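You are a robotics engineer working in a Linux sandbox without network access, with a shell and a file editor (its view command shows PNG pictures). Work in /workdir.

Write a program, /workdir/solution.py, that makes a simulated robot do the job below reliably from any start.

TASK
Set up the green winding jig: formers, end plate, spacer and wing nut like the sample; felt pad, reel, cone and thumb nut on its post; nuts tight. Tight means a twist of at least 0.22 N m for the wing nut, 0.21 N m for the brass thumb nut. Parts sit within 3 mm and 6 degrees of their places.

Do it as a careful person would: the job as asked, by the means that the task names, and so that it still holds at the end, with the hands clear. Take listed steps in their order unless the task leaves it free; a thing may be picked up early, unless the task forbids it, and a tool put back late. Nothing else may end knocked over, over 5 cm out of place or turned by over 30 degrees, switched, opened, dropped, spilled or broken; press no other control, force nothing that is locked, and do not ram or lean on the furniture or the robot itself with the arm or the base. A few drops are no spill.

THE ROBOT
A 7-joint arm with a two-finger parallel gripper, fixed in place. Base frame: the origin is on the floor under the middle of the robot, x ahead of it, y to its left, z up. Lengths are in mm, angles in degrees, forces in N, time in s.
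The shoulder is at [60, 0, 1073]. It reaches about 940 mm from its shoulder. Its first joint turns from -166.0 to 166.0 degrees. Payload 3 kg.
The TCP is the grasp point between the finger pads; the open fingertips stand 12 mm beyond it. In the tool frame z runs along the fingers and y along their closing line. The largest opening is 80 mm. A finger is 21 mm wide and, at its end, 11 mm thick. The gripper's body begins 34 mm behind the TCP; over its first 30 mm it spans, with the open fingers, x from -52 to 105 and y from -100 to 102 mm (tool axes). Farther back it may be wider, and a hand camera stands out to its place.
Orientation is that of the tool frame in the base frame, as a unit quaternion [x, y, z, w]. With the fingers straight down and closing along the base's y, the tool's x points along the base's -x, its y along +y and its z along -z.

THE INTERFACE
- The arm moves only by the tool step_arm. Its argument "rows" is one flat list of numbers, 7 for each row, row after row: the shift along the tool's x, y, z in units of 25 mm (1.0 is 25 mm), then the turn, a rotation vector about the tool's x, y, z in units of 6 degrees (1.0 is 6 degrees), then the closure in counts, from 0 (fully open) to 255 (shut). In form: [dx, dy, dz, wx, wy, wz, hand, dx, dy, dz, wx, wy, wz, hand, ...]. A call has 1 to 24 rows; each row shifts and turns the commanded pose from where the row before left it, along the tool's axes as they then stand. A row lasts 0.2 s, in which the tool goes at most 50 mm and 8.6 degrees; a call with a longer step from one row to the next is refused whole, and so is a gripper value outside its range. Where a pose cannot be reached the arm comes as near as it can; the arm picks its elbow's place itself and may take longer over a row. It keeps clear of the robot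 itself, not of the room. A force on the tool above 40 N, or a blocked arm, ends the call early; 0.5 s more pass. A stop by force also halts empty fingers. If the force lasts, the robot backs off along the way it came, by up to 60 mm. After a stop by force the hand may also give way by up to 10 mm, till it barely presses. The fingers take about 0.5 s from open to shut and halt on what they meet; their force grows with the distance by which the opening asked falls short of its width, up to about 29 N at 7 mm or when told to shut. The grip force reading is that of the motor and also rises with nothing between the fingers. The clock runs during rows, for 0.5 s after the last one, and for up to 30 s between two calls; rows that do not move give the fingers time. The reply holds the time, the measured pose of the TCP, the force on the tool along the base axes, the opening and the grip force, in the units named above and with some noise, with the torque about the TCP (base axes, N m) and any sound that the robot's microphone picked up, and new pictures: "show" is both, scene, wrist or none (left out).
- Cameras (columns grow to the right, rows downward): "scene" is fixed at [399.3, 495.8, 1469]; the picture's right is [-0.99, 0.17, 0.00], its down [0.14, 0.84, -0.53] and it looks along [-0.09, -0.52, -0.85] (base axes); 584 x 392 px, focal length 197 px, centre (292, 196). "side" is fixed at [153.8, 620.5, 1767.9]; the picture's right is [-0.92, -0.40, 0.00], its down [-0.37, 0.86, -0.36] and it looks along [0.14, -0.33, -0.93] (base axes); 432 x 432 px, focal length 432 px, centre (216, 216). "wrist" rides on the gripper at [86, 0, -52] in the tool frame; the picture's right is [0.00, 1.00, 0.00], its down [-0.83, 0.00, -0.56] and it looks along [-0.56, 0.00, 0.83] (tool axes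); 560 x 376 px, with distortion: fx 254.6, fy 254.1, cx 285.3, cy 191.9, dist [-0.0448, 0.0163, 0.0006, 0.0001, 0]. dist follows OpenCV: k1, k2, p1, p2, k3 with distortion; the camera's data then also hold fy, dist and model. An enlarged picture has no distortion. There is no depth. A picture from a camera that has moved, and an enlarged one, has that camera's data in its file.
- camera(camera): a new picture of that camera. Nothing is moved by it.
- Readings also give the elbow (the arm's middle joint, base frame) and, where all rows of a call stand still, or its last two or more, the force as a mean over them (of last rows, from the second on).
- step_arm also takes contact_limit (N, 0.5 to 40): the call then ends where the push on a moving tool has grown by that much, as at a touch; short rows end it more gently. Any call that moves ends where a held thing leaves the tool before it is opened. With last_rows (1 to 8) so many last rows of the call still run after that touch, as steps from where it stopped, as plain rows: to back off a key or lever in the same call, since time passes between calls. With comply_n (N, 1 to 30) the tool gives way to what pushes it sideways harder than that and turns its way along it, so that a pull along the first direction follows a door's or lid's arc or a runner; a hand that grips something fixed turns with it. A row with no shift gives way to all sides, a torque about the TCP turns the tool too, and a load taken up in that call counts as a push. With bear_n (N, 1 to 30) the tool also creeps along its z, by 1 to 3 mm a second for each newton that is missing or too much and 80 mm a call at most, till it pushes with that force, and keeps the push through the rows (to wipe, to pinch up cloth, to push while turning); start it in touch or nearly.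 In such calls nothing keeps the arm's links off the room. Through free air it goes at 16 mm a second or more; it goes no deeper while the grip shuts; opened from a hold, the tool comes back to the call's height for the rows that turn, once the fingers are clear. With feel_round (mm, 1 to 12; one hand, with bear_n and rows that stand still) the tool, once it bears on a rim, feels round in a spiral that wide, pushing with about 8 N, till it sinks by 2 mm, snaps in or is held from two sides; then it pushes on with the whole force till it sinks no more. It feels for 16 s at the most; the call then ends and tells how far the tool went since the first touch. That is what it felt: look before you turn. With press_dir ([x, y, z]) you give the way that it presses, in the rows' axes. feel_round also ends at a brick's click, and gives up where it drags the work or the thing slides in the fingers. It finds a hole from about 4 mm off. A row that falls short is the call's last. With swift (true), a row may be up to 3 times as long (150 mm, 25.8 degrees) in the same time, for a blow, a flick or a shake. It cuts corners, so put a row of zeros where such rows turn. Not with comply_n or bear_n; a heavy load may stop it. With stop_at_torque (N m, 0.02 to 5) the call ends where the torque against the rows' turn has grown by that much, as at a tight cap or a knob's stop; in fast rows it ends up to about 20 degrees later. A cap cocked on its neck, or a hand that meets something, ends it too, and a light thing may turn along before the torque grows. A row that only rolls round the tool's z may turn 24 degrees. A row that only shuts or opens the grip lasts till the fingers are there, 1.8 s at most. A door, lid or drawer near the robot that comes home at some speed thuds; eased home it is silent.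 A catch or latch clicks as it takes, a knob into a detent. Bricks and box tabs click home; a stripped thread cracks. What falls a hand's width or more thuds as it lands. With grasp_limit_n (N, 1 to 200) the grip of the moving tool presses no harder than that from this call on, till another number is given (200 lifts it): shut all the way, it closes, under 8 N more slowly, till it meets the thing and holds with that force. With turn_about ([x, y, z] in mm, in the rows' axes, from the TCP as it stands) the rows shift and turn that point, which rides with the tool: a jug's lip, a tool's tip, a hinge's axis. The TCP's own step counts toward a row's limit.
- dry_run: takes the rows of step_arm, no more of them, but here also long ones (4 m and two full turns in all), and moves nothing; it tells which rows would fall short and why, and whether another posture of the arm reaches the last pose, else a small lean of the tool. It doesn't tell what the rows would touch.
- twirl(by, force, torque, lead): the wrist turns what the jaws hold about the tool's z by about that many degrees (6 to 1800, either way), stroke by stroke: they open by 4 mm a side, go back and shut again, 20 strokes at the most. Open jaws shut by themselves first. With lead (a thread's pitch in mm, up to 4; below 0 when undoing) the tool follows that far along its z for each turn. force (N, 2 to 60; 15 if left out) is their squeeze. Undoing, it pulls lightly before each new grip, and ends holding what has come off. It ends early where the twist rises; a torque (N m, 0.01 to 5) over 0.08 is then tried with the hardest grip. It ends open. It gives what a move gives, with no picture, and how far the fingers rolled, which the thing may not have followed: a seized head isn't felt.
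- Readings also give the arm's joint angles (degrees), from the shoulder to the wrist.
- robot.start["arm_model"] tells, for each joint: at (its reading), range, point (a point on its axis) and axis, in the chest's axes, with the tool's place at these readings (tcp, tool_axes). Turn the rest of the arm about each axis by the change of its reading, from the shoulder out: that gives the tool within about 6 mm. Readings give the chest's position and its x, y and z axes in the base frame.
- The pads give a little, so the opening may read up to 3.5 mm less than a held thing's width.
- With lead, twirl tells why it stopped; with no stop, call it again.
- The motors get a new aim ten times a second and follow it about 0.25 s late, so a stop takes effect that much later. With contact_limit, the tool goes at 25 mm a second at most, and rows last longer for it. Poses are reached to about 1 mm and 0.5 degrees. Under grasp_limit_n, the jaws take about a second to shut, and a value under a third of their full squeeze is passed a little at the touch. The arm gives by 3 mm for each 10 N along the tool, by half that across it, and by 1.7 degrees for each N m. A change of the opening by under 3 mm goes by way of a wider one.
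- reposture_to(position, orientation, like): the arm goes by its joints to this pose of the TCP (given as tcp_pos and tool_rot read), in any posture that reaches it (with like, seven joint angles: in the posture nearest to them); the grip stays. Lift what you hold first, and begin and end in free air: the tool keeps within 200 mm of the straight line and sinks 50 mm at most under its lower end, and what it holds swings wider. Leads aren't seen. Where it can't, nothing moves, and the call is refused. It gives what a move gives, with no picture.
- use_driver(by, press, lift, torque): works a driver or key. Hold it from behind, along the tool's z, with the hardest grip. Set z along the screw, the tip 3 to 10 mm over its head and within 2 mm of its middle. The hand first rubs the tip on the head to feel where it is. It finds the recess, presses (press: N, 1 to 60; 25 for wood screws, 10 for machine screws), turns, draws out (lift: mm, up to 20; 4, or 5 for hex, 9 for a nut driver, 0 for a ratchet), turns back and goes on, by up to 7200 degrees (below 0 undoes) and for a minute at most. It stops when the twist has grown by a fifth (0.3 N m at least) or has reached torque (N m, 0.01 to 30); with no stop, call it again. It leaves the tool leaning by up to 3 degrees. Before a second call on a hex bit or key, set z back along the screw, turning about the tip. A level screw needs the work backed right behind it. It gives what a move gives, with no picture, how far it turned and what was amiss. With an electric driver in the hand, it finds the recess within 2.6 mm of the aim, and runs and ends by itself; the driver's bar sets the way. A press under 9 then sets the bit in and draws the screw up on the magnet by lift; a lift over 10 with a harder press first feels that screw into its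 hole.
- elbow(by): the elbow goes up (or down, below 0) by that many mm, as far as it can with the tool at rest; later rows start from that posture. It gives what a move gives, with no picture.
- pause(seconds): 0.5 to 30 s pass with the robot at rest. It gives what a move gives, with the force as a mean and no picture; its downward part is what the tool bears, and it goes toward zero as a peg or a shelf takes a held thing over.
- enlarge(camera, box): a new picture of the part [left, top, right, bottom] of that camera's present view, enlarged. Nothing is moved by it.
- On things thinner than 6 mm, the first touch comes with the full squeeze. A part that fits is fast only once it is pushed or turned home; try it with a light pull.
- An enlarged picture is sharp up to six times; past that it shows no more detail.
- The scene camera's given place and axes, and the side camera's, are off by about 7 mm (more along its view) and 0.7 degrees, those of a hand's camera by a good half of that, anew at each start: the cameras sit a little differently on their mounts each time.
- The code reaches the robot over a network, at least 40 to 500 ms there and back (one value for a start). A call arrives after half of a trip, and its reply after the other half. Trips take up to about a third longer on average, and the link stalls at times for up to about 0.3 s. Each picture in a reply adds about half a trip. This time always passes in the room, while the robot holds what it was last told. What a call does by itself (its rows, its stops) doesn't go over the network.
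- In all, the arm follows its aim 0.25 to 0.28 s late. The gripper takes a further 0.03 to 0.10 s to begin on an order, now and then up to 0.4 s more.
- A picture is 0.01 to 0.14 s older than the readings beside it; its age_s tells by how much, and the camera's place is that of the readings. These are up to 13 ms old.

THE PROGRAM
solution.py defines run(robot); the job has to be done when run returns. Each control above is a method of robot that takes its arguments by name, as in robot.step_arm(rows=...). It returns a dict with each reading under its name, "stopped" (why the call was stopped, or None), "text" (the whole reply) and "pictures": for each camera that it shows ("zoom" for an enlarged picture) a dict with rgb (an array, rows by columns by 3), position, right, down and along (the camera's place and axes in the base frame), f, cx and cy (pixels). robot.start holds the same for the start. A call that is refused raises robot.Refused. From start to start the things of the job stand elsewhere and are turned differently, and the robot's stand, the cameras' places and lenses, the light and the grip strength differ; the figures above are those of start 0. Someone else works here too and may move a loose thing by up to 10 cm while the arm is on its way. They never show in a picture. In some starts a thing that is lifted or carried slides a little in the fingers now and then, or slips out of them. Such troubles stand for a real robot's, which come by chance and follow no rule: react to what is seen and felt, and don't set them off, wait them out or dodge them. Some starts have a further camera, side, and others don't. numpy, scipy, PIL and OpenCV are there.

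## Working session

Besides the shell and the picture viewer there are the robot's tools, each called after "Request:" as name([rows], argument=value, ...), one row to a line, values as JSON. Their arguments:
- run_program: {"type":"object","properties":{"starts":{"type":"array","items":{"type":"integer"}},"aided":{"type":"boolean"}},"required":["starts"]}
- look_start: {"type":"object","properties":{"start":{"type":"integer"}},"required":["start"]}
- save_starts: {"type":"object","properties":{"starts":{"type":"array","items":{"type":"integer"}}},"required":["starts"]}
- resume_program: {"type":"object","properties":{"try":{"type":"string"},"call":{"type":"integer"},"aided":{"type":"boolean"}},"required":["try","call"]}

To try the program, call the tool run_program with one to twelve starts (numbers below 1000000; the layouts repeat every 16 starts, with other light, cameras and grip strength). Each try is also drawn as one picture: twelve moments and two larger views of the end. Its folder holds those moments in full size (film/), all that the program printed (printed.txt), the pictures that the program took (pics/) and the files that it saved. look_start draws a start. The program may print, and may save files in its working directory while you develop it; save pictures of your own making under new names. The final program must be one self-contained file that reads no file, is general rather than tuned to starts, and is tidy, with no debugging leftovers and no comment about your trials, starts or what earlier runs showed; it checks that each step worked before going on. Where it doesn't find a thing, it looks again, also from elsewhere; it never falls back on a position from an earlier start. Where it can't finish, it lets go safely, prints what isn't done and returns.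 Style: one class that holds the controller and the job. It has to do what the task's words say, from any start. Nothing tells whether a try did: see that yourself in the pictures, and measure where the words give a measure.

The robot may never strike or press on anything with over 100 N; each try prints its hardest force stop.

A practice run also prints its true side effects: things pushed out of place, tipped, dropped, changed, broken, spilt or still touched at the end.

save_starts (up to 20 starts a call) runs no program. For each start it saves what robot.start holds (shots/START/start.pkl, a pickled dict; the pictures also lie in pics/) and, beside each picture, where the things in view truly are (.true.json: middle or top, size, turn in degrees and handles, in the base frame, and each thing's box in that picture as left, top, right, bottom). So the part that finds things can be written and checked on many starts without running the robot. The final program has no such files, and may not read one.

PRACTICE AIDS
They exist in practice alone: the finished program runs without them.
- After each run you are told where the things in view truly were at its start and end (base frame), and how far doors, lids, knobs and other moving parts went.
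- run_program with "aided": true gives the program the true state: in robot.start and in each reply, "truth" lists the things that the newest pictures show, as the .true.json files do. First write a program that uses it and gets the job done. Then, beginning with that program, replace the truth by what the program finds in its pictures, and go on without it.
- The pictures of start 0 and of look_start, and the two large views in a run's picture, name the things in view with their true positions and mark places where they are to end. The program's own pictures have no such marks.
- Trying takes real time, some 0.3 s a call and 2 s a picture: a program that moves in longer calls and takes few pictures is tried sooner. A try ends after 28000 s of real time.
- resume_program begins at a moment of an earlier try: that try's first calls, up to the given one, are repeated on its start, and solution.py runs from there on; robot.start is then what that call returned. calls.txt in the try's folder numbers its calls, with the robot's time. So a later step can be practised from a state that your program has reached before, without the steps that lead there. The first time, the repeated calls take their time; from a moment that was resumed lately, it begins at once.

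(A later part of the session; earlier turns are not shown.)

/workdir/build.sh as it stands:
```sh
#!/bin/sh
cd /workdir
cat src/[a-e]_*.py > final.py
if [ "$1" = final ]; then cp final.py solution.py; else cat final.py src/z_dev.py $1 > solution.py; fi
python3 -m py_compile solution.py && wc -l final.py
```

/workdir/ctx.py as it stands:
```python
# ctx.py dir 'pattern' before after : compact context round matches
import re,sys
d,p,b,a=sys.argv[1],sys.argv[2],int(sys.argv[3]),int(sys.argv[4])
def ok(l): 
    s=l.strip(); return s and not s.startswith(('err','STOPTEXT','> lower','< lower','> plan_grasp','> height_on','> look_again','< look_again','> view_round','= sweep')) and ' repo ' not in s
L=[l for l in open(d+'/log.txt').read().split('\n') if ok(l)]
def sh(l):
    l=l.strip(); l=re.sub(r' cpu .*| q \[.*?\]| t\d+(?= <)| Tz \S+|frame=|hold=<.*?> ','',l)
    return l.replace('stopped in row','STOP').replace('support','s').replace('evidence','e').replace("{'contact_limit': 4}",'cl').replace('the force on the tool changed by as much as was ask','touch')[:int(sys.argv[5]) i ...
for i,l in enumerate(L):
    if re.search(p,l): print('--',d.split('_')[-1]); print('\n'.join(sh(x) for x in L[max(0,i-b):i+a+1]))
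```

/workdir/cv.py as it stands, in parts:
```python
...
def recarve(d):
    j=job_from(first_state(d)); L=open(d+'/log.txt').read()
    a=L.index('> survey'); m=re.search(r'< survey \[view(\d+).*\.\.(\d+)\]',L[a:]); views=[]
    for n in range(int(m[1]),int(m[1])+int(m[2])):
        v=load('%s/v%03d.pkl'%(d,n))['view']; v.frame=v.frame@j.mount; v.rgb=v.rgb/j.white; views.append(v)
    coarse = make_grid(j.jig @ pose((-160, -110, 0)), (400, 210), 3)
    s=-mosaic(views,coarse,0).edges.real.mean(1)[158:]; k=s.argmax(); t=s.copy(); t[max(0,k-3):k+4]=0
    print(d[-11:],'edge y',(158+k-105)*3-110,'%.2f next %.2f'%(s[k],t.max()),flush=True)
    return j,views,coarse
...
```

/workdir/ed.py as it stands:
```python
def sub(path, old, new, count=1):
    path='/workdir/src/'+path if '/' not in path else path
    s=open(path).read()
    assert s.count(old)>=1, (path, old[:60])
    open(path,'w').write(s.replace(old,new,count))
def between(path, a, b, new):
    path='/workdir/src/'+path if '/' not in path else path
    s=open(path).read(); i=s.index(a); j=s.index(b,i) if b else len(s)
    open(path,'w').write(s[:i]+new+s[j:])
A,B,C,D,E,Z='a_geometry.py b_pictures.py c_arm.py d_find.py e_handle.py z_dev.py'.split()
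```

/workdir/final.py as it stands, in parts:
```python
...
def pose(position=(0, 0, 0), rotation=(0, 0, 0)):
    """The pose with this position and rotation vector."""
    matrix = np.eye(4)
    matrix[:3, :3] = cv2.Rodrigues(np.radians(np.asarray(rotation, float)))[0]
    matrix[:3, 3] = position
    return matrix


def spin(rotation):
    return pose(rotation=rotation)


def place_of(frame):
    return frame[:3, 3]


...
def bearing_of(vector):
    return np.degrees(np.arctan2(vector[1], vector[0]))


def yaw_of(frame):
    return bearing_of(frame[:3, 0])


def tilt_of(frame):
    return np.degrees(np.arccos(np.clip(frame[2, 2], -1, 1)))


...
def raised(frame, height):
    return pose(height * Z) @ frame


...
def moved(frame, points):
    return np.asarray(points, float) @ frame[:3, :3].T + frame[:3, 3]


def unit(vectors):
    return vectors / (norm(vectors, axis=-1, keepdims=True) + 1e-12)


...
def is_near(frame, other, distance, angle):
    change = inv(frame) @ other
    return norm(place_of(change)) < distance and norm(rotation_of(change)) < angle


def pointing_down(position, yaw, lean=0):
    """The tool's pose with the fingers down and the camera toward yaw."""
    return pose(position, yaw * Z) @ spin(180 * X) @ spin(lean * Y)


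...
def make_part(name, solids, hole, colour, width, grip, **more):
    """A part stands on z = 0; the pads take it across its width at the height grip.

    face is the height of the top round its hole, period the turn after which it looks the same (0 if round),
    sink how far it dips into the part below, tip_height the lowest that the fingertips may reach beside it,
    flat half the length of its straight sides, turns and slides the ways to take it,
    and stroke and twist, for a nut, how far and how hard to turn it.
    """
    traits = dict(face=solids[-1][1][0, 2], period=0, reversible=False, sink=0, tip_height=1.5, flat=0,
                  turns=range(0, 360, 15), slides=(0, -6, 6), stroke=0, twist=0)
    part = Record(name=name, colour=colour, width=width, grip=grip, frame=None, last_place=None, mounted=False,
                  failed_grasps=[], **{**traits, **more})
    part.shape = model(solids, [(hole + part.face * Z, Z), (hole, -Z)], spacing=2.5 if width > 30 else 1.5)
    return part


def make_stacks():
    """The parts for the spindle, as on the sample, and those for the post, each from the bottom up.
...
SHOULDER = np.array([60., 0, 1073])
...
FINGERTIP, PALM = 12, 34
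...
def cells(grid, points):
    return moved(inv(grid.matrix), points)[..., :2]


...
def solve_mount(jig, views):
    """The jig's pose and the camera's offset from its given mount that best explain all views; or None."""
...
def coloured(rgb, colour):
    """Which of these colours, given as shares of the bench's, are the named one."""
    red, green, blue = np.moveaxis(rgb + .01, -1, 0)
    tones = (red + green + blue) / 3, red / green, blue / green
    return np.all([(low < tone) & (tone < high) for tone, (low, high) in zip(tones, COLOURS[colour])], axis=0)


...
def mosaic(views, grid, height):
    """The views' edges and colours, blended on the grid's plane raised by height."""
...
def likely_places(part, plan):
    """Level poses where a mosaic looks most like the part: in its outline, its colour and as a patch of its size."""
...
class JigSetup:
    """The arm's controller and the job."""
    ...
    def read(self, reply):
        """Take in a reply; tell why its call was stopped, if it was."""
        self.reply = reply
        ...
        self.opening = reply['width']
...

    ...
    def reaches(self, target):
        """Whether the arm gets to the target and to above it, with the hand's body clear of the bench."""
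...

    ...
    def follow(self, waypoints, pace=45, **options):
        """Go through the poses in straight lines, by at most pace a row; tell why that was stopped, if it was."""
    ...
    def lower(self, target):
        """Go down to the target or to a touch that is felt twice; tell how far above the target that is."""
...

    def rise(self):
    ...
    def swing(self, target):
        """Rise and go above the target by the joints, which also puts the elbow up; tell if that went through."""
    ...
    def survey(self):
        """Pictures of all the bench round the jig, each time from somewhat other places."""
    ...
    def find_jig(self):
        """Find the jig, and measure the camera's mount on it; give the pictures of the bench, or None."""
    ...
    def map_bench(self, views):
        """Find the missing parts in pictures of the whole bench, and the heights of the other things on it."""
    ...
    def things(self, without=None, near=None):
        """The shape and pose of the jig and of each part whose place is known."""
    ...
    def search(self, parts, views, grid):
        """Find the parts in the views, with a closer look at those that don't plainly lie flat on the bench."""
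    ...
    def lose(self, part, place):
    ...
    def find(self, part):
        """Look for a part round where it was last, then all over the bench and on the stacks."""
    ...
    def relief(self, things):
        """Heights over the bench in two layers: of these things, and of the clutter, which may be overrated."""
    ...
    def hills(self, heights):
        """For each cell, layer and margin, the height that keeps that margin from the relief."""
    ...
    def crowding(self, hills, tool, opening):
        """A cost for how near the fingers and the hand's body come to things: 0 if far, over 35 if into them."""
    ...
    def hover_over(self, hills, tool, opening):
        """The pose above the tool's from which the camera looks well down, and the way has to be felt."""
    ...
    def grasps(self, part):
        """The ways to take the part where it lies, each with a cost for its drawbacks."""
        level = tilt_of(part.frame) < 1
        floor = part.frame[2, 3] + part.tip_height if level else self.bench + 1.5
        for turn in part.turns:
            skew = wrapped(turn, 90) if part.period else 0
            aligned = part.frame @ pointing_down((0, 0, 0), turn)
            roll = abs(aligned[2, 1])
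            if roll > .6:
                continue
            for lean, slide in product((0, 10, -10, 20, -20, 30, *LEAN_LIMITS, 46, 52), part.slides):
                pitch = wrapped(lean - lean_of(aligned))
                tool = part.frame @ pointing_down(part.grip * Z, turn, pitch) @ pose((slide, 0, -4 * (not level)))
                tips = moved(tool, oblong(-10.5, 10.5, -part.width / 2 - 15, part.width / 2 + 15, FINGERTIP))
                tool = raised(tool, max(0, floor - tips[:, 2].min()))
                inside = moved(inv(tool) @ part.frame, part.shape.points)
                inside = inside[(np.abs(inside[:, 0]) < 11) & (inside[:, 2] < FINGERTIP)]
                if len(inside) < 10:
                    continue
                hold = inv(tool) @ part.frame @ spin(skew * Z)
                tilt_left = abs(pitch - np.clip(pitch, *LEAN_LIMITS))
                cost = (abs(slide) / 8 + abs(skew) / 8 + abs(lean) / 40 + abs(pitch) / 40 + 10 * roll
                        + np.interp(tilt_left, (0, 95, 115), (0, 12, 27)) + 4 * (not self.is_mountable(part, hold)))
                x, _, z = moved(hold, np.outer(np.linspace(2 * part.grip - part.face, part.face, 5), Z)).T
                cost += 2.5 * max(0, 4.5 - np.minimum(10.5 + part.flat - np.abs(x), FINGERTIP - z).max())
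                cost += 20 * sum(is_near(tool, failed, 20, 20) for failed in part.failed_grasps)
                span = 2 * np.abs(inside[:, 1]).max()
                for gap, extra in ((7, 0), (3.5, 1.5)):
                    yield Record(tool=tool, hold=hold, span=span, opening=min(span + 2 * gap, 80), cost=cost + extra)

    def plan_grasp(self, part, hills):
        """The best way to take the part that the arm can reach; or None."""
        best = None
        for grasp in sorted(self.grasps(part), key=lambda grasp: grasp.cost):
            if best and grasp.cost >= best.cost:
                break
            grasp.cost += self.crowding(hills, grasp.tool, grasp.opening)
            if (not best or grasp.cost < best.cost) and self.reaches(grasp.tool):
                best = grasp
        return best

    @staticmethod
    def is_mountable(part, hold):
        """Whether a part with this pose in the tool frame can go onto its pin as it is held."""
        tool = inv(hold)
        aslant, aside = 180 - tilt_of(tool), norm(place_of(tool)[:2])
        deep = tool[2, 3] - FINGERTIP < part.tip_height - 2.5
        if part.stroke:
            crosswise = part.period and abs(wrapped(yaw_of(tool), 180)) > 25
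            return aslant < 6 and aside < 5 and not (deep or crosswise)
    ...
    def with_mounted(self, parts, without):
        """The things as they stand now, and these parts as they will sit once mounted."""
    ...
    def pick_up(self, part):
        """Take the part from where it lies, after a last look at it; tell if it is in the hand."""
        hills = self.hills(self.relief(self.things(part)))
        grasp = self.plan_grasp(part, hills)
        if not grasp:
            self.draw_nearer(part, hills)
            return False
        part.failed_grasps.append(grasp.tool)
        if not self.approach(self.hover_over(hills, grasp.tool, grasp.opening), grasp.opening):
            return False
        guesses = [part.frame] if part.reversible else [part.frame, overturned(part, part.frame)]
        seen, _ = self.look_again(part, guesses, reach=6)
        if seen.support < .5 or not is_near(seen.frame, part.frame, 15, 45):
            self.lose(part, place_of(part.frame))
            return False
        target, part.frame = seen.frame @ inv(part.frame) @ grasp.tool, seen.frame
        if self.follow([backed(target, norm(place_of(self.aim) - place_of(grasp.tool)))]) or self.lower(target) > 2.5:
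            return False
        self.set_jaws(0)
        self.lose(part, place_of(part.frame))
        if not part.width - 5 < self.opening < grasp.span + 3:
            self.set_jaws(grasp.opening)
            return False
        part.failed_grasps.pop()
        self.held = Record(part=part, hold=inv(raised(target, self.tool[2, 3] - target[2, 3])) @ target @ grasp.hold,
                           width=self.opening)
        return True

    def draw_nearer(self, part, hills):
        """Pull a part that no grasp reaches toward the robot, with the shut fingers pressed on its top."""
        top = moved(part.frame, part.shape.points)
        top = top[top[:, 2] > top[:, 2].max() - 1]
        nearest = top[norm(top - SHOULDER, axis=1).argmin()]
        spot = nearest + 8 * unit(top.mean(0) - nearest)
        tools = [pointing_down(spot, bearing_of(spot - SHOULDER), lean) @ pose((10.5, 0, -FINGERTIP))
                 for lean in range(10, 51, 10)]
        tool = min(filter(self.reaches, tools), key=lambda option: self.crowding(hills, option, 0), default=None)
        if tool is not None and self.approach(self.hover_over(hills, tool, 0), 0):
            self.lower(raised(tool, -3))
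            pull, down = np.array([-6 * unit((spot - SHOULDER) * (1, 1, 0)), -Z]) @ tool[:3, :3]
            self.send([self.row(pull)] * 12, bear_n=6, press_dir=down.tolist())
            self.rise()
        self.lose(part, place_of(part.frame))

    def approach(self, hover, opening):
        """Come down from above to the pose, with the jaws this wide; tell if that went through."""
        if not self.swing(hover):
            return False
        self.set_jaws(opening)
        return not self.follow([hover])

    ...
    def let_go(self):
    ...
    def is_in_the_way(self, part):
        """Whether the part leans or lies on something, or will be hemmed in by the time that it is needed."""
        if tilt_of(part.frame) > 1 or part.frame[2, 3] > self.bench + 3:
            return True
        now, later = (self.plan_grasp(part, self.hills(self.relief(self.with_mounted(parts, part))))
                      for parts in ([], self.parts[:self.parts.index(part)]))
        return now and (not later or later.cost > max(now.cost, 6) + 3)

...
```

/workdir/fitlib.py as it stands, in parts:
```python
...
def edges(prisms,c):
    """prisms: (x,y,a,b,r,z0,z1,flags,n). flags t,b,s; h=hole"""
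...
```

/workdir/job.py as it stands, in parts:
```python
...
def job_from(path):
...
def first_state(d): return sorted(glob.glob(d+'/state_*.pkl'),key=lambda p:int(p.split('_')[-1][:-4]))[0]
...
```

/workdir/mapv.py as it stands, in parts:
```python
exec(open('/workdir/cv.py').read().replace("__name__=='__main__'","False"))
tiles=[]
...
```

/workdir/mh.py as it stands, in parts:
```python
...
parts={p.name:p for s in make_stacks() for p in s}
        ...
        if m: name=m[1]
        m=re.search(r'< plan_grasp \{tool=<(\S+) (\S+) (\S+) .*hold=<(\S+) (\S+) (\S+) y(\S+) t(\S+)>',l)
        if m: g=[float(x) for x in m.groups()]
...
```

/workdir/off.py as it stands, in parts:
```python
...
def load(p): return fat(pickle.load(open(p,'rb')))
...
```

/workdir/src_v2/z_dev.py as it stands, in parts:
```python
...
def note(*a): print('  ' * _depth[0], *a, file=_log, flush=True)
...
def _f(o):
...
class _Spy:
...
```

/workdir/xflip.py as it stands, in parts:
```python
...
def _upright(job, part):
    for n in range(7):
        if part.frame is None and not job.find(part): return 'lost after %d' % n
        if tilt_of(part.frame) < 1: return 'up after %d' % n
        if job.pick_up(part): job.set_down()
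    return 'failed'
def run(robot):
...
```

```bash
cd /workdir && python3 ctx.py runs/043_start114 '> find reel' 0 22 170; python3 ctx.py runs/043_start114 '> draw_nearer cone' 0 9 170
```

```text
-- start114
> find reel
> examine_stacks reel []
< examine_stacks None
> view_from_above [[880.9, -415.4, 760.3] [790.9, -325.4, 760.3] [700.9, -415.4, 760.3] [790.9, -505.4, 760.3]]
#75 step 1  <711.6 -369.3 1002.0 y-29.7 t40.2> F [0.0, -0.8, -0.4] w 79.9 0.0
< view_from_above [view30 view31]
> search [reel] [view30 view31] {matrix=<610.9 -595.4 760.3 y0.0 t0.0> size=[240 240] cell=1.50}
= fit [view30 view31] {<686.3 -347.7 760.3 y0.1 t0.0> s=0.82 e=224.35}
= has_colour  True
< search None
< find True
#81 step 1  <680.7 -461.0 1005.1 y-36.6 t45.0> F [0.8, -0.1, 0.0] w 0.2 31.0
#82 step 4  <681.3 -462.4 828.2 y-36.6 t45.1> F [0.3, -0.4, -0.3] w 0.2 30.9
#83 step 9 cl <681.6 -461.7 801.5 y-36.9 t44.9> F [-0.6, 0.0, 2.1] w 0.2 30.8 STOP 8: touche
#84 step 3 cl <681.5 -461.3 801.4 y-36.9 t44.9> F [-0.3, -0.6, 1.8] w 0.2 30.8 STOP 2: touche
#85 step 12 {'bear_n': 6, 'press_dir': [-0.7071067811865475, -1.2246467991473532e-16, 0.7071067811865476]} <757.2 -518.7 799.8 y-37.3 t44.7> F [-1.6, 1.7, 6.4] w 0.2 30.6
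#86 step 6  <757.6 -518.2 1004.4 y-36.5 t45.0> F [-0.7, -0.3, -0.7] w 0.2 31.7
> find small former
> examine_stacks small former []
< examine_stacks None
> view_from_above [[856.8, -526.0, 760.3] [766.8, -436.0, 760.3] [676.8, -526.0, 760.3] [766.8, -616.0, 760.3]]
#87 step 1  <757.6 -518.3 1004.4 y-36.5 t45.1> F [-0.6, 0.7, -0.2] w 80.0 0.1
< view_from_above [view32 view33]
-- start114
> draw_nearer cone array
#105 step 1  <845.5 59.4 1004.8 y4.3 t129.8> F [0.0, 1.0, 0.2] w 0.0 30.6
#106 step 4  <844.4 60.4 869.0 y4.3 t129.7> F [0.6, 0.3, 0.3] w 0.0 31.2
#107 step 14 cl <833.4 59.5 810.0 y4.3 t129.8> F [-1.2, -1.0, 0.7] w 0.0 31.9 STOP 14: the arm was blocked; the commanded pose is now the
#108 step 12 {'bear_n': 6, 'press_dir': [-0.766044443118978, -1.2246467991473532e-16, 0.6427876096865394]} <821.3 50.4 801.4 y-0.2 t133.7> F [5.7, -1.7, 1.8] w 0.0 0.1 ST
#109 step 6  <816.9 51.4 1003.8 y0.4 t132.8> F [1.2, -0.7, 0.3] w 0.0 0.1
< draw_nearer None
> find cone
> examine_stacks cone []
< examine_stacks None
```

```bash
cd /workdir && cat > tmp/e4.py <<'EOF'
from ed import *
between(E,"    def draw_nearer(self, part, hills):","    def approach(",'''    def draw_nearer(self, part, hills):
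        """Pull a part that no grasp reaches toward the robot, with the shut fingers pressed on its top."""
        top = moved(part.frame, part.shape.points)
        top = top[top[:, 2] > top[:, 2].max() - 1]
        nearest = top[norm(top - SHOULDER, axis=1).argmin()]
        spot = nearest + 10 * unit(top.mean(0) - nearest)
        pull = pose(50 * unit((SHOULDER - spot) * (1, 1, 0)))
        tools = [pointing_down(spot, bearing_of(spot - SHOULDER) + turn, lean) @ pose((10.5, 0, -FINGERTIP))
                 for turn, lean in product((0, -12, 12), (20, 30, 40, 50))]
        press = self.choose(part, hills, [Record(tool=tool, opening=0, cost=self.crowding(hills, pull @ tool, 0))
                                          for tool in tools])
        if press and self.approach(self.hover_over(hills, press.tool, 0), 0):
            part.tried.append(press.tool)
            if self.lower(raised(press.tool, -3)) < 5:
                self.follow([pull @ self.aim], pace=6, bear_n=6, press_dir=(-press.tool[2, :3]).tolist())
            self.rise()
            self.lose(part, place_of(part.frame))

''')
sub(D,"                cost += 20 * sum(is_near(tool, failed, 20, 20) for failed in part.failed_grasps)\n","")
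between(D,"    def plan_grasp(","    @staticmethod",'''    def choose(self, part, hills, options):
        """The option within reach that is best in its own cost, its room and not having failed before; or None."""
        best = None
        for option in sorted(options, key=lambda option: option.cost):
            if best and option.cost >= best.cost:
                break
            option.cost += self.crowding(hills, option.tool, option.opening)
            option.cost += 20 * sum(is_near(option.tool, failed, 20, 20) for failed in part.tried)
            if (not best or option.cost < best.cost) and self.reaches(option.tool):
                best = option
        return best

''')
sub(E,"self.plan_grasp(part, hills)","self.choose(part, hills, self.grasps(part))")
sub(E,"""        now, later = (self.plan_grasp(part, self.hills(self.relief(self.with_mounted(parts, part))))
""","""        now, later = (self.choose(part, self.hills(self.relief(self.with_mounted(parts, part))), self.grasps(part))
""")
sub(E,"failed_grasps","tried",9)
sub(A,"failed_grasps","tried",9)
EOF
PYTHONPATH=. python3 tmp/e4.py && sed -i 's/j.plan_grasp(p,\(.*\))$/j.choose(p,\1,j.grasps(p))/; s/failed_grasps/tried/' pg.py && sed -i "s/'> plan_grasp'/'> choose'/" ctx.py && sed -i 's/< plan_grasp/< choose/' mh.py && cat > xdraw.py <<'EOF'

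def _r(p): return round(norm((place_of(p.frame) - SHOULDER)[:2])), place_of(p.frame).round().tolist(), round(yaw_of(p.frame)), round(tilt_of(p.frame))
def run(robot):
    job = JigSetup(_Spy(robot))
    try:
        job.map_bench(job.find_jig())
        part = job.parts[2]
        job.pick_up(part); out = unit((place_of(part.frame) - SHOULDER) * (1, 1, 0))
        hold = job.held.hold
        best = None
        for a in range(-40, 41, 5):
            for r in range(900, 800, -10):
                b = bearing_of(out) + a
                for lean in (33, 40):
                    tool = pointing_down(SHOULDER * (1, 1, 0) + moved(spin(b * Z), r * X) + (job.bench + 30) * Z, b, lean)
                    own = moved(inv(job.jig), place_of(tool))
                    if own[1] < 30 and own[0] > -590 and job.reaches(tool):
                        c = job.crowding(job.hills(job.relief(job.things())), raised(tool, -20), 70) if best is None or r >= best[1] - 30 else 99
                        if best is None or r - c * 2 > best[0]: best = (r - c * 2, r, tool)
        print('best', best[:2], _f(best[2]))
        tool = best[2]
        job.swing(tool); load = moved(hold, part.shape.corners)
        job.follow([raised(tool, 50)]); job.lower(raised(tool, job.bench - moved(tool, load)[:, 2].min() + .5)); job.let_go(); job.lose(part, place_of(tool)); job.find(part)
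        for _ in range(2):
            a = _r(part); hills = job.hills(job.relief(job.things(part)))
            g = job.choose(part, hills, job.grasps(part))
            job.draw_nearer(part, hills)
            if part.frame is None: job.find(part)
            print(part.name, 'grasp' if g else 'none', a, '->', _r(part))
    except Exception: note(_tb.format_exc()); print(_tb.format_exc()[-600:])
EOF
./build.sh xdraw.py; awk 'length>120' final.py; grep -n plan_grasp final.py
```

```text
1447 final.py
```

Request:
run_program(starts=[124,113], aided=true)

```text
start 124: the program ran to its end; ended at 105 s after 65 calls; force stops 0; side effects: cw former is still touched; picture: runs/044_start124/film.png
truly, at the start (base frame, mm): largest former middle [427.0, 576.0, 767.0], turned -4.0 degrees; large former middle [316.0, 739.0, 767.0], turned -48.0 degrees; small former middle [532.0, 658.0, 767.0], turned -3.0 degrees; smallest former middle [306.0, 577.0, 767.0], turned -6.0 degrees; end plate middle [199.0, 743.0, 765.0], turned 175.0 degrees; aluminium spacer middle [185.0, 662.0, 768.0], turned -155.0 degrees; red felt pad middle [445.0, 691.0, 764.0], turned 118.0 degrees; copper reel middle [602.0, 535.0, 782.0], turned 12.0 degrees; black cone middle [141.0, 515.0, 768.0], turned 124.0 degrees; wing nut middle [523.0, 532.0, 768.0], turned 132.0 degrees; brass thumb nut middle [80.0, 692.0, 767.0], turned 51.0 degrees; cone holder middle [-120.0, 590.0, 768.0], turned 90.0 degrees; sample former set middle [-215.0, 640.0, 823.0], turned 0.0 degrees
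truly, at the end (base frame, mm): largest former middle [427.0, 576.0, 767.0], turned -4.0 degrees; large former middle [316.0, 739.0, 767.0], turned -48.0 degrees; small former middle [532.0, 658.0, 767.0], turned -3.0 degrees; smallest former middle [306.0, 577.0, 767.0], turned -6.0 degrees; end plate middle [199.0, 743.0, 765.0], turned 175.0 degrees; aluminium spacer middle [185.0, 662.0, 768.0], turned -155.0 degrees; red felt pad middle [445.0, 691.0, 764.0], turned 118.0 degrees; copper reel middle [602.0, 535.0, 782.0], turned 12.0 degrees; black cone middle [141.0, 515.0, 768.0], turned 124.0 degrees; wing nut middle [523.0, 532.0, 768.0], turned 132.0 degrees; brass thumb nut middle [80.0, 692.0, 767.0], turned 51.0 degrees; oil can middle [541.0, 805.0, 853.0], turned -160.0 degrees; rewound fan bottom cover middle [400.0, 950.0, 778.0], turned -110.0 degrees; rewound fan stator middle [400.0, 950.0, 837.0], turned -110.0 degrees; plastic tub middle [160.0, 900.0, 803.0], turned 180.0 degrees
Traceback (most recent call last):
  File "solution.py", line 1539, in run
    job.pick_up(part); out = unit((place_of(part.frame) - SHOULDER) * (1, 1, 0))
                                   ~~~~~~~~^^^^^^^^^^^^
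  File "solution.py", line 35, in place_of
    return frame[:3, 3]
           ~~~~~^^^^^^^
TypeError: 'NoneType' object is not subscriptable

start 113: the program ran to its end; ended at 93 s after 61 calls; force stops 0; side effects: cw former is still touched; picture: runs/044_start113/film.png
truly, at the start (base frame, mm): largest former middle [677.0, 255.0, 767.0], turned 21.0 degrees; large former middle [523.0, 203.0, 767.0], turned 152.0 degrees; small former middle [863.0, 11.0, 767.0], turned -29.0 degrees; smallest former middle [643.0, 92.0, 767.0], turned -144.0 degrees; end plate middle [561.0, 391.0, 765.0], turned 55.0 degrees; aluminium spacer middle [715.0, 36.0, 768.0], turned -93.0 degrees; red felt pad middle [774.0, -64.0, 764.0], turned -4.0 degrees; copper reel middle [729.0, 142.0, 782.0], turned -55.0 degrees; black cone middle [489.0, 461.0, 768.0], turned 13.0 degrees; wing nut middle [555.0, 306.0, 768.0], turned 103.0 degrees; brass thumb nut middle [408.0, 540.0, 767.0], turned 96.0 degrees; sample former set middle [265.0, 569.0, 823.0], turned -45.0 degrees; cone holder middle [340.0, 506.0, 768.0], turned 37.0 degrees
truly, at the end (base frame, mm): largest former middle [677.0, 255.0, 767.0], turned 21.0 degrees; large former middle [523.0, 203.0, 767.0], turned 152.0 degrees; small former middle [862.0, 11.0, 767.0], turned -29.0 degrees; smallest former middle [643.0, 92.0, 767.0], turned -144.0 degrees; end plate middle [561.0, 391.0, 765.0], turned 55.0 degrees; aluminium spacer middle [715.0, 36.0, 768.0], turned -93.0 degrees; red felt pad middle [774.0, -64.0, 764.0], turned -4.0 degrees; copper reel middle [729.0, 142.0, 782.0], turned -55.0 degrees; black cone middle [489.0, 461.0, 768.0], turned 13.0 degrees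; wing nut middle [555.0, 306.0, 768.0], turned 103.0 degrees; brass thumb nut middle [408.0, 540.0, 767.0], turned 96.0 degrees; oil can middle [916.0, 152.0, 853.0], turned 155.0 degrees; rewound fan bottom cover middle [919.0, 354.0, 778.0], turned -155.0 degrees; rewound fan stator middle [919.0, 354.0, 837.0], turned -155.0 degrees
Traceback (most recent call last):
  File "solution.py", line 1539, in run
    job.pick_up(part); out = unit((place_of(part.frame) - SHOULDER) * (1, 1, 0))
                                   ~~~~~~~~^^^^^^^^^^^^
  File "solution.py", line 35, in place_of
    return frame[:3, 3]
           ~~~~~^^^^^^^
TypeError: 'NoneType' object is not subscriptable
```

```bash
cd /workdir && sed -i 's/job.pick_up(part); out = unit((place_of(part.frame)/job.pick_up(part); out = unit((place_of(job.tool)/' xdraw.py && ./build.sh xdraw.py
```

```text
1447 final.py
```

Request:
run_program(starts=[124], aided=true)

```text
start 124: the program ran to its end; ended at 114 s after 66 calls; force stops 0; side effects: none; picture: runs/045_start124/film.png
truly, at the start (base frame, mm): largest former middle [427.0, 576.0, 767.0], turned -4.0 degrees; large former middle [316.0, 739.0, 767.0], turned -48.0 degrees; small former middle [532.0, 658.0, 767.0], turned -3.0 degrees; smallest former middle [306.0, 577.0, 767.0], turned -6.0 degrees; end plate middle [199.0, 743.0, 765.0], turned 175.0 degrees; aluminium spacer middle [185.0, 662.0, 768.0], turned -155.0 degrees; red felt pad middle [445.0, 691.0, 764.0], turned 118.0 degrees; copper reel middle [602.0, 535.0, 782.0], turned 12.0 degrees; black cone middle [141.0, 515.0, 768.0], turned 124.0 degrees; wing nut middle [523.0, 532.0, 768.0], turned 132.0 degrees; brass thumb nut middle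 [80.0, 692.0, 767.0], turned 51.0 degrees; cone holder middle [-120.0, 590.0, 768.0], turned 90.0 degrees; sample former set middle [-215.0, 640.0, 823.0], turned 0.0 degrees
truly, at the end (base frame, mm): largest former middle [427.0, 576.0, 767.0], turned -4.0 degrees; large former middle [316.0, 739.0, 767.0], turned -48.0 degrees; small former middle [605.0, 707.0, 767.0], turned -4.0 degrees; smallest former middle [306.0, 577.0, 767.0], turned -6.0 degrees; end plate middle [199.0, 743.0, 765.0], turned 175.0 degrees; aluminium spacer middle [185.0, 662.0, 768.0], turned -155.0 degrees; red felt pad middle [445.0, 691.0, 764.0], turned 118.0 degrees; copper reel middle [602.0, 535.0, 782.0], turned 12.0 degrees; black cone middle [141.0, 515.0, 768.0], turned 124.0 degrees; wing nut middle [523.0, 532.0, 768.0], turned 132.0 degrees; brass thumb nut middle [80.0, 692.0, 767.0], turned 51.0 degrees; oil can middle [541.0, 805.0, 853.0], turned -160.0 degrees; rewound fan bottom cover middle [400.0, 950.0, 778.0], turned -110.0 degrees; rewound fan stator middle [400.0, 950.0, 837.0], turned -110.0 degrees; plastic tub middle [160.0, 900.0, 803.0], turned 180.0 degrees
Traceback (most recent call last):
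  File "solution.py", line 1540, in run
    hold = job.held.hold
           ^^^^^^^^^^^^^
AttributeError: 'NoneType' object has no attribute 'hold'
```

```bash
cd /workdir && python3 - <<'EOF'
s=open('xdraw.py').read()
a=s.index("        job.pick_up(part);"); b=s.index("        for _ in range(2):")
body=s[a:b].replace("job.pick_up(part); ","")
body=''.join('    '+l+'\n' for l in body.rstrip('\n').split('\n'))
s=s[:a]+"        if job.pick_up(part):\n"+body+"        else: job.find(part)\n"+s[b:]
open('xdraw.py','w').write(s)
EOF
./build.sh xdraw.py
```

```text
1447 final.py
```

Request:
run_program(starts=[124,140], aided=true)

```text
start 124: the program ran to its end; ended at 297 s after 139 calls; force stops 0; side effects: none; picture: runs/046_start124/film.png
truly, at the start (base frame, mm): largest former middle [427.0, 576.0, 767.0], turned -4.0 degrees; large former middle [316.0, 739.0, 767.0], turned -48.0 degrees; small former middle [532.0, 658.0, 767.0], turned -3.0 degrees; smallest former middle [306.0, 577.0, 767.0], turned -6.0 degrees; end plate middle [199.0, 743.0, 765.0], turned 175.0 degrees; aluminium spacer middle [185.0, 662.0, 768.0], turned -155.0 degrees; red felt pad middle [445.0, 691.0, 764.0], turned 118.0 degrees; copper reel middle [602.0, 535.0, 782.0], turned 12.0 degrees; black cone middle [141.0, 515.0, 768.0], turned 124.0 degrees; wing nut middle [523.0, 532.0, 768.0], turned 132.0 degrees; brass thumb nut middle [80.0, 692.0, 767.0], turned 51.0 degrees; cone holder middle [-120.0, 590.0, 768.0], turned 90.0 degrees; sample former set middle [-215.0, 640.0, 823.0], turned 0.0 degrees
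truly, at the end (base frame, mm): largest former middle [427.0, 576.0, 767.0], turned -4.0 degrees; large former middle [316.0, 739.0, 767.0], turned -48.0 degrees; small former middle [549.0, 681.0, 767.0], turned 145.0 degrees; smallest former middle [306.0, 577.0, 767.0], turned -6.0 degrees; end plate middle [199.0, 743.0, 765.0], turned 175.0 degrees; aluminium spacer middle [185.0, 662.0, 768.0], turned -155.0 degrees; red felt pad middle [445.0, 691.0, 764.0], turned 118.0 degrees; copper reel middle [602.0, 535.0, 782.0], turned 12.0 degrees; black cone middle [141.0, 515.0, 768.0], turned 124.0 degrees; wing nut middle [524.0, 530.0, 768.0], turned 135.0 degrees; brass thumb nut middle [80.0, 692.0, 767.0], turned 51.0 degrees; oil can middle [541.0, 805.0, 853.0], turned -160.0 degrees; rewound fan stator middle [400.0, 950.0, 837.0], turned -110.0 degrees; rewound fan bottom cover middle [400.0, 950.0, 778.0], turned -110.0 degrees; plastic tub middle [160.0, 900.0, 803.0], turned 180.0 degrees
best (np.float64(850.8061538461538), 860) <562.1 698.2 790.2 y54.3 t40.0>
small former grasp (880, [573.0, 714.0, 760.0], 54, 0) -> (880, [574.0, 714.0, 760.0], 54, 0)
small former grasp (880, [574.0, 714.0, 760.0], 54, 0) -> (839, [550.0, 681.0, 760.0], 55, 0)

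start 140: the program ran to its end; ended at 152 s after 89 calls; force stops 0; side effects: none; picture: runs/046_start140/film.png
truly, at the start (base frame, mm): largest former middle [427.0, 576.0, 767.0], turned -4.0 degrees; large former middle [316.0, 739.0, 767.0], turned -48.0 degrees; small former middle [532.0, 658.0, 767.0], turned -3.0 degrees; smallest former middle [306.0, 577.0, 767.0], turned -6.0 degrees; end plate middle [199.0, 743.0, 765.0], turned 175.0 degrees; aluminium spacer middle [185.0, 662.0, 768.0], turned -155.0 degrees; red felt pad middle [445.0, 691.0, 764.0], turned 118.0 degrees; copper reel middle [602.0, 535.0, 782.0], turned 12.0 degrees; black cone middle [141.0, 515.0, 768.0], turned 124.0 degrees; wing nut middle [523.0, 532.0, 768.0], turned 132.0 degrees; brass thumb nut middle [80.0, 692.0, 767.0], turned 51.0 degrees; cone holder middle [-120.0, 590.0, 768.0], turned 90.0 degrees; sample former set middle [-215.0, 640.0, 823.0], turned 0.0 degrees
truly, at the end (base frame, mm): largest former middle [427.0, 576.0, 767.0], turned -4.0 degrees; large former middle [316.0, 739.0, 767.0], turned -48.0 degrees; small former middle [546.0, 678.0, 767.0], turned 144.0 degrees; smallest former middle [306.0, 577.0, 767.0], turned -6.0 degrees; end plate middle [199.0, 743.0, 765.0], turned 175.0 degrees; aluminium spacer middle [185.0, 662.0, 768.0], turned -155.0 degrees; red felt pad middle [445.0, 691.0, 764.0], turned 118.0 degrees; copper reel middle [602.0, 535.0, 782.0], turned 12.0 degrees; black cone middle [141.0, 515.0, 768.0], turned 124.0 degrees; wing nut middle [523.0, 532.0, 768.0], turned 132.0 degrees; brass thumb nut middle [80.0, 692.0, 767.0], turned 51.0 degrees; oil can middle [541.0, 805.0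, 853.0], turned -160.0 degrees; rewound fan stator middle [400.0, 950.0, 837.0], turned -110.0 degrees; rewound fan bottom cover middle [400.0, 950.0, 778.0], turned -110.0 degrees; plastic tub middle [160.0, 900.0, 803.0], turned 180.0 degrees
best (np.float64(850.8061538461538), 860) <561.5 698.7 790.4 y54.3 t40.0>
small former grasp (881, [574.0, 716.0, 760.0], 54, 0) -> (881, [574.0, 716.0, 760.0], 54, 0)
small former grasp (881, [574.0, 716.0, 760.0], 54, 0) -> (835, [547.0, 679.0, 760.0], 54, 0)
```

```bash
cd /workdir && python3 ctx.py runs/046_start140 '> draw_nearer' 0 10 190; python3 sm.py runs/046_start124; grep -A12 '> draw_nearer' runs/046_start140/log.txt | grep '< choose' | cut -c1-200
```

```text
-- start140
> draw_nearer small former array
< choose {tool=<554.9 692.0 791.1 y42.4 t130.0> opening=0 cost=6.75}
#68 step 1  <554.8 691.8 1005.4 y42.7 t130.0> F [-0.2, 0.6, -0.2] w 0.0 16.1
#69 step 3  <555.1 691.4 890.8 y42.7 t129.9> F [-0.3, -1.0, 0.8] w 0.0 15.3
#70 step 21 cl <555.9 692.2 790.6 y42.6 t130.1> F [0.5, -0.3, 2.9] w 0.0 15.7
#71 step 9 {'bear_n': 6, 'press_dir': [-0.766044443118978, -1.2246467991473532e-16, 0.6427876096865394]} <526.7 651.6 775.4 y42.6 t129.9> F [1.4, 1.2, 2.2] w 0.0 15.9
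#72 step 6  <525.1 651.1 1004.2 y42.9 t130.2> F [-0.5, 0.5, -0.2] w 0.0 16.1
< draw_nearer None
> find small former
> examine_stacks small former []
< examine_stacks None
-- start140
> draw_nearer small former array
< choose {tool=<558.5 696.2 791.0 y54.4 t30.0> opening=0 cost=7.75}
#79 step 1  <559.0 695.9 1005.3 y54.6 t29.7> F [1.1, -0.5, 0.6] w 0.0 16.7
#80 step 3  <557.8 696.6 892.0 y54.4 t30.0> F [-0.1, 0.2, 0.5] w 0.0 17.1
#81 step 21 cl <558.1 696.2 790.3 y54.5 t29.9> F [-0.5, -0.3, 0.1] w 0.0 16.0 STOP 21: touch
#82 step 1 cl <558.1 696.3 790.3 y54.5 t29.9> F [-0.3, -0.4, 0.6] w 0.0 16.8 STOP 1: touche
#83 step 9 {'bear_n': 6, 'press_dir': [-0.49999999999999994, -1.2246467991473532e-16, 0.8660254037844387]} <529.6 656.4 790.3 y54.7 t30.3> F [0.6, 0.3, 5.9] w 0.0 16.5
#84 step 6  <529.2 653.5 1001.8 y54.4 t29.9> F [0.1, -0.2, -0.9] w 0.0 16.7
< draw_nearer None
> find small former
> examine_stacks small former []
start124 REFUSED REFUSED survey x x X X X REFUSED REFUSED X REFUSED X X p REFUSED find find find
   < choose {tool=<554.9 692.0 791.1 y42.4 t130.0> opening=0 cost=6.75} cpu 0.1 real 168
   < choose {tool=<558.5 696.2 791.0 y54.4 t30.0> opening=0 cost=7.75} cpu 0.1 real 201
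```

```bash
cd /workdir && cat > tmp/e5.py <<'EOF'
from ed import *
between(E,"        tools = [pointing_down(spot, bearing_of(spot - SHOULDER) + turn","        if press and",'''        options = []
        for turn, lean in product((0, -12, 12), (20, 30, 37, 44)):
            tool = pointing_down(spot, bearing_of(spot - SHOULDER) + turn, lean) @ pose((10.5, 0, -FINGERTIP))
            options.append(Record(tool=tool, opening=0, cost=lean / 2 + self.crowding(hills, pull @ tool, 0)))
        press = self.choose(part, hills, options)
''')
EOF
PYTHONPATH=. python3 tmp/e5.py; ./build.sh;  awk '/> map_bench/,/< map_bench/' runs/046_start124/log.txt | grep -E '(>|<) examine|has_col|^         = fit|REFUSED|= fit \[view[0-9]+\] ' | sed 's/^ *//' | cut -c1-130 | head -90
```

```text
1448 final.py
= has_colour  True
= has_colour  True
= has_colour  True
= has_colour  True
= has_colour  True
= has_colour  True
= has_colour  True
= has_colour  True
> examine spacer [185.3, 660.8, 760.2] 
= fit [view22] {frame=<185.9 661.3 760.2 y-5.0 t0.0> support=0.78 evidence=61.22}
= fit [view23] {frame=<185.9 661.3 760.2 y-5.0 t0.0> support=0.81 evidence=68.62}
= fit [view24] {frame=<185.9 661.3 760.2 y-5.0 t0.0> support=0.86 evidence=73.59}
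= has_colour  True
< examine True cpu 0.7 real 107
> examine wing nut [522.9, 531.9, 760.2] 
= fit [view25] {frame=<523.9 531.4 760.2 y131.9 t0.0> support=0.77 evidence=83.61}
= fit [view26] {frame=<523.9 531.4 760.2 y131.9 t0.0> support=0.79 evidence=87.43}
= fit [view27] {frame=<523.9 531.4 760.2 y131.9 t0.0> support=0.73 evidence=79.20}
= has_colour  True
< examine True cpu 11.4 real 131
> examine thumb nut [534.8, 635.4, 760.2] 
= fit [view28] {frame=<545.2 638.1 760.2 y-24.0 t0.0> support=0.52 evidence=9.39}
= fit [view29] {frame=<545.2 638.1 760.2 y-24.0 t0.0> support=0.45 evidence=6.98}
= fit [view30] {frame=<545.2 638.1 760.2 y-24.0 t0.0> support=0.17 evidence=-7.02}
< examine False cpu 4.2 real 158
> examine thumb nut [537.8, 680.4, 760.2] 
= fit [view31] {frame=<545.6 691.4 773.5 y106.1 t76.4> support=0.28 evidence=-9.95}
= fit [view32] {frame=<545.6 691.4 773.5 y106.1 t76.4> support=0.20 evidence=-22.60}
= fit [view33] {frame=<545.6 691.4 773.5 y106.1 t76.4> support=0.16 evidence=-30.20}
< examine False cpu 3.6 real 183
> examine thumb nut [339.8, 756.8, 760.2] 
= fit [view34] {frame=<349.5 741.7 760.2 y-48.8 t0.0> support=0.35 evidence=-0.14}
= fit [view35] {frame=<349.5 741.7 760.2 y-48.8 t0.0> support=0.35 evidence=-0.32}
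= fit [view36] {frame=<349.5 741.7 760.2 y-48.8 t0.0> support=0.20 evidence=-9.57}
< examine False cpu 3.7 real 210
> examine thumb nut [-116.2, 581.1, 760.2] 
# reposture_to REFUSED it found no way there; nothing moved
# reposture_to REFUSED it found no way there; nothing moved
= fit [view37] {frame=<-115.2 565.7 775.2 y-16.8 t69.9> support=0.15 evidence=-32.91}
= fit [view38] {frame=<-115.2 565.7 775.2 y-16.8 t69.9> support=0.17 evidence=-30.52}
= fit [view39] {frame=<-115.2 565.7 775.2 y-16.8 t69.9> support=0.55 evidence=35.94}
< examine False cpu 3.4 real 227
> examine thumb nut [-122.2, 614.1, 760.2] 
# reposture_to REFUSED it found no way there; nothing moved
= fit [view40] {frame=<-132.7 607.9 810.4 y169.8 t65.2> support=0.47 evidence=19.22}
= fit [view41] {frame=<-132.7 607.9 810.4 y169.8 t65.2> support=0.12 evidence=-36.81}
= fit [view42] {frame=<-132.7 607.9 810.4 y169.8 t65.2> support=0.32 evidence=-4.71}
< examine False cpu 3.7 real 250
> examine thumb nut [294.8, 729.8, 760.2] 
= fit [view43] {frame=<274.1 731.1 795.5 y120.4 t115.3> support=0.19 evidence=-24.81}
= fit [view44] {frame=<274.1 731.1 795.5 y120.4 t115.3> support=0.19 evidence=-30.79}
= fit [view45] {frame=<274.1 731.1 795.5 y120.4 t115.3> support=0.25 evidence=-16.13}
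< examine False cpu 4.7 real 271
```

```bash
cd /workdir && cat > tmp/t1.py <<'EOF'
exec(open('/workdir/job.py').read())
import re
j=job_from(first_state('runs/042_start124'))
d='runs/046_start124'; L=open(d+'/log.txt').read()
print(re.findall(r'> map_bench.*|< survey.*|= solve_mount.*',L))
k=load(d+'/v022.pkl'); mount,white=k['mount'],k['white']
views=[]
for n in [1]+list(range(8,22)):
    v=load('%s/v%03d.pkl'%(d,n))['view']; v.frame=v.frame@mount; v.rgb=v.rgb/white; views.append(v)
plan=mosaic(views,j.grid,15); p=make_stacks()[1][3]
print([place_of(g)[:2].round().tolist() for g in likely_places(p,plan)])
c=cells(j.grid,np.array([80,692,760.])).astype(int); print(plan.rgb[c[1]-6:c[1]+7:6,c[0]-6:c[0]+7:6].reshape(-1,3), white)
im=np.clip(plan.rgb*200,0,255).astype(np.uint8)[...,::-1].copy(); t=coloured(plan.rgb,'brass')
cv2.imwrite('tmp/maps.png',np.hstack([im,np.dstack([t*255]*3).astype(np.uint8)])[::-1])
EOF
python3 tmp/t1.py; grep -A1 '> is_in\|= fit \[view[0-9]* view' runs/046_start124/log.txt | grep -E '<(7[0-9]|8[0-9])\.' | head
```

```text
['< survey [view7 view8 view9 view10 view11 view12 view13 ..15] cpu 1.4 real 86', '= solve_mount  [<38.8 589.7 760.2 y-180.0 t0.0> <-4.5 -3.2 -4.5 y-0.3 t0.4>]', '> map_bench [view1 view7 view8 view9 view10 view11 view12 ..16] ']
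[[535.0, 635.0], [538.0, 680.0], [340.0, 757.0], [-122.0, 613.0], [295.0, 730.0], [80.0, 691.0], [140.0, 515.0], [424.0, 541.0], [307.0, 572.0], [449.0, 599.0], [184.0, 661.0], [547.0, 848.0], [350.0, 961.0]]
[[1.02 0.93 0.77]
 [1.05 0.92 0.66]
 [1.   0.91 0.74]
 [1.03 0.9  0.64]
 [0.38 0.3  0.15]
 [1.08 0.94 0.64]
 [1.04 0.91 0.64]
 [1.07 0.93 0.63]
 [1.01 0.88 0.59]] [177.38 179.35 169.05]
     = fit [view11 view1 view16] {frame=<88.0 383.7 760.2 y177.9 t0.0> support=0.26 evidence=-13.16}
```

View /workdir/tmp/maps.png

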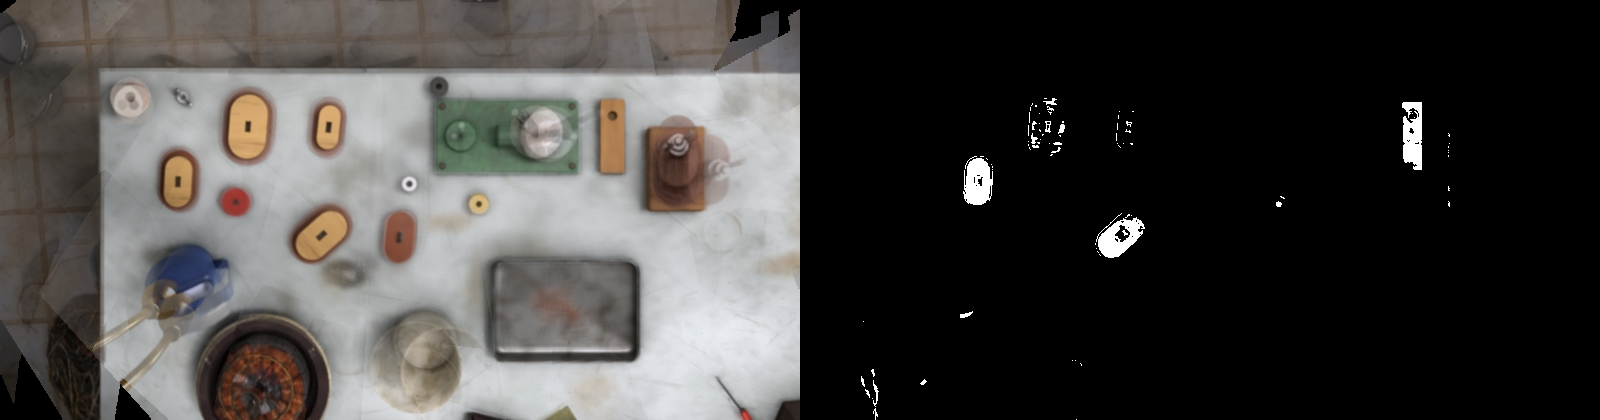

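```bash
cd /workdir && cat > col.py <<'EOF'
# colours of the parts in the survey mosaics, and the rank of the true lead
exec(open('/workdir/job.py').read())
import re
def survey_views(d):
    j=job_from(first_state(d)); L=open(d+'/log.txt').read()
    a=L.index('> survey'); m=re.search(r'< survey \[view(\d+).*\.\.(\d+)\]',L[a:]); views=[]
    for n in [1]+list(range(int(m[1]),int(m[1])+int(m[2]))):
        v=load('%s/v%03d.pkl'%(d,n))['view']; v.frame=v.frame@j.mount; v.rgb=v.rgb/j.white; views.append(v)
    first={}
    for m in re.finditer(r'> is_in_the_way (.*?) *\n',L): pass
    return j,views,L
if __name__=='__main__':
  out={}
  for d in sys.argv[1:]:
    j,views,L=survey_views(d); s=int(d.split('start')[1])
    T=pickle.load(open('tmp/truth%d.pkl'%(s%16),'rb'))
    plans={h:mosaic(views,j.grid,h) for h in (9,15,44)}
    out[s]=(plans,T,j.jig)
    for h in plans: plans[h]=Record(grid=j.grid,edges=plans[h].edges.astype(np.complex64),rgb=plans[h].rgb.astype(np.float16))
    pickle.dump(out[s],open('tmp/plans%d.pkl'%s,'wb'))
EOF
ls shots | head -40; ls shots/0; python3 -c "
import json;d=json.load(open('/workdir/shots/0/pics/000_side.true.json'));print(str(d)[:600])"; ls runs/040_start112 | grep -v pkl; df -h /workdir | tail -1
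```

```text
0
1
10
11
12
13
14
15
2
3
4
5
6
7
8
9
pics
start.pkl
{'time_s': 0.0, 'things': [{'name': 'largest former', 'centre': [484.0, 265.0, 767.0], 'size': [76.0, 116.0, 15.0], 'yaw': -32.0, 'tilt': 0, 'foot_top_z': [760.0, 775.0], 'box': [128, 173, 171, 209]}, {'name': 'large former', 'centre': [326.0, 416.0, 767.0], 'size': [68.0, 106.0, 15.0], 'yaw': 106.0, 'tilt': 0, 'foot_top_z': [760.0, 775.0], 'box': [159, 253, 203, 283]}, {'name': 'small former', 'centre': [557.0, 146.0, 767.0], 'size': [60.0, 96.0, 15.0], 'yaw': -103.0, 'tilt': 0, 'foot_top_z': [760.0, 775.0], 'box': [129, 130, 162, 157]}, {'name': 'smallest former', 'centre': [395.0, 324.0, 76
calls.txt
film
film.png
log.txt
pics
printed.txt
solution.py
/dev/vda        252G   12G   70G  15% /
```

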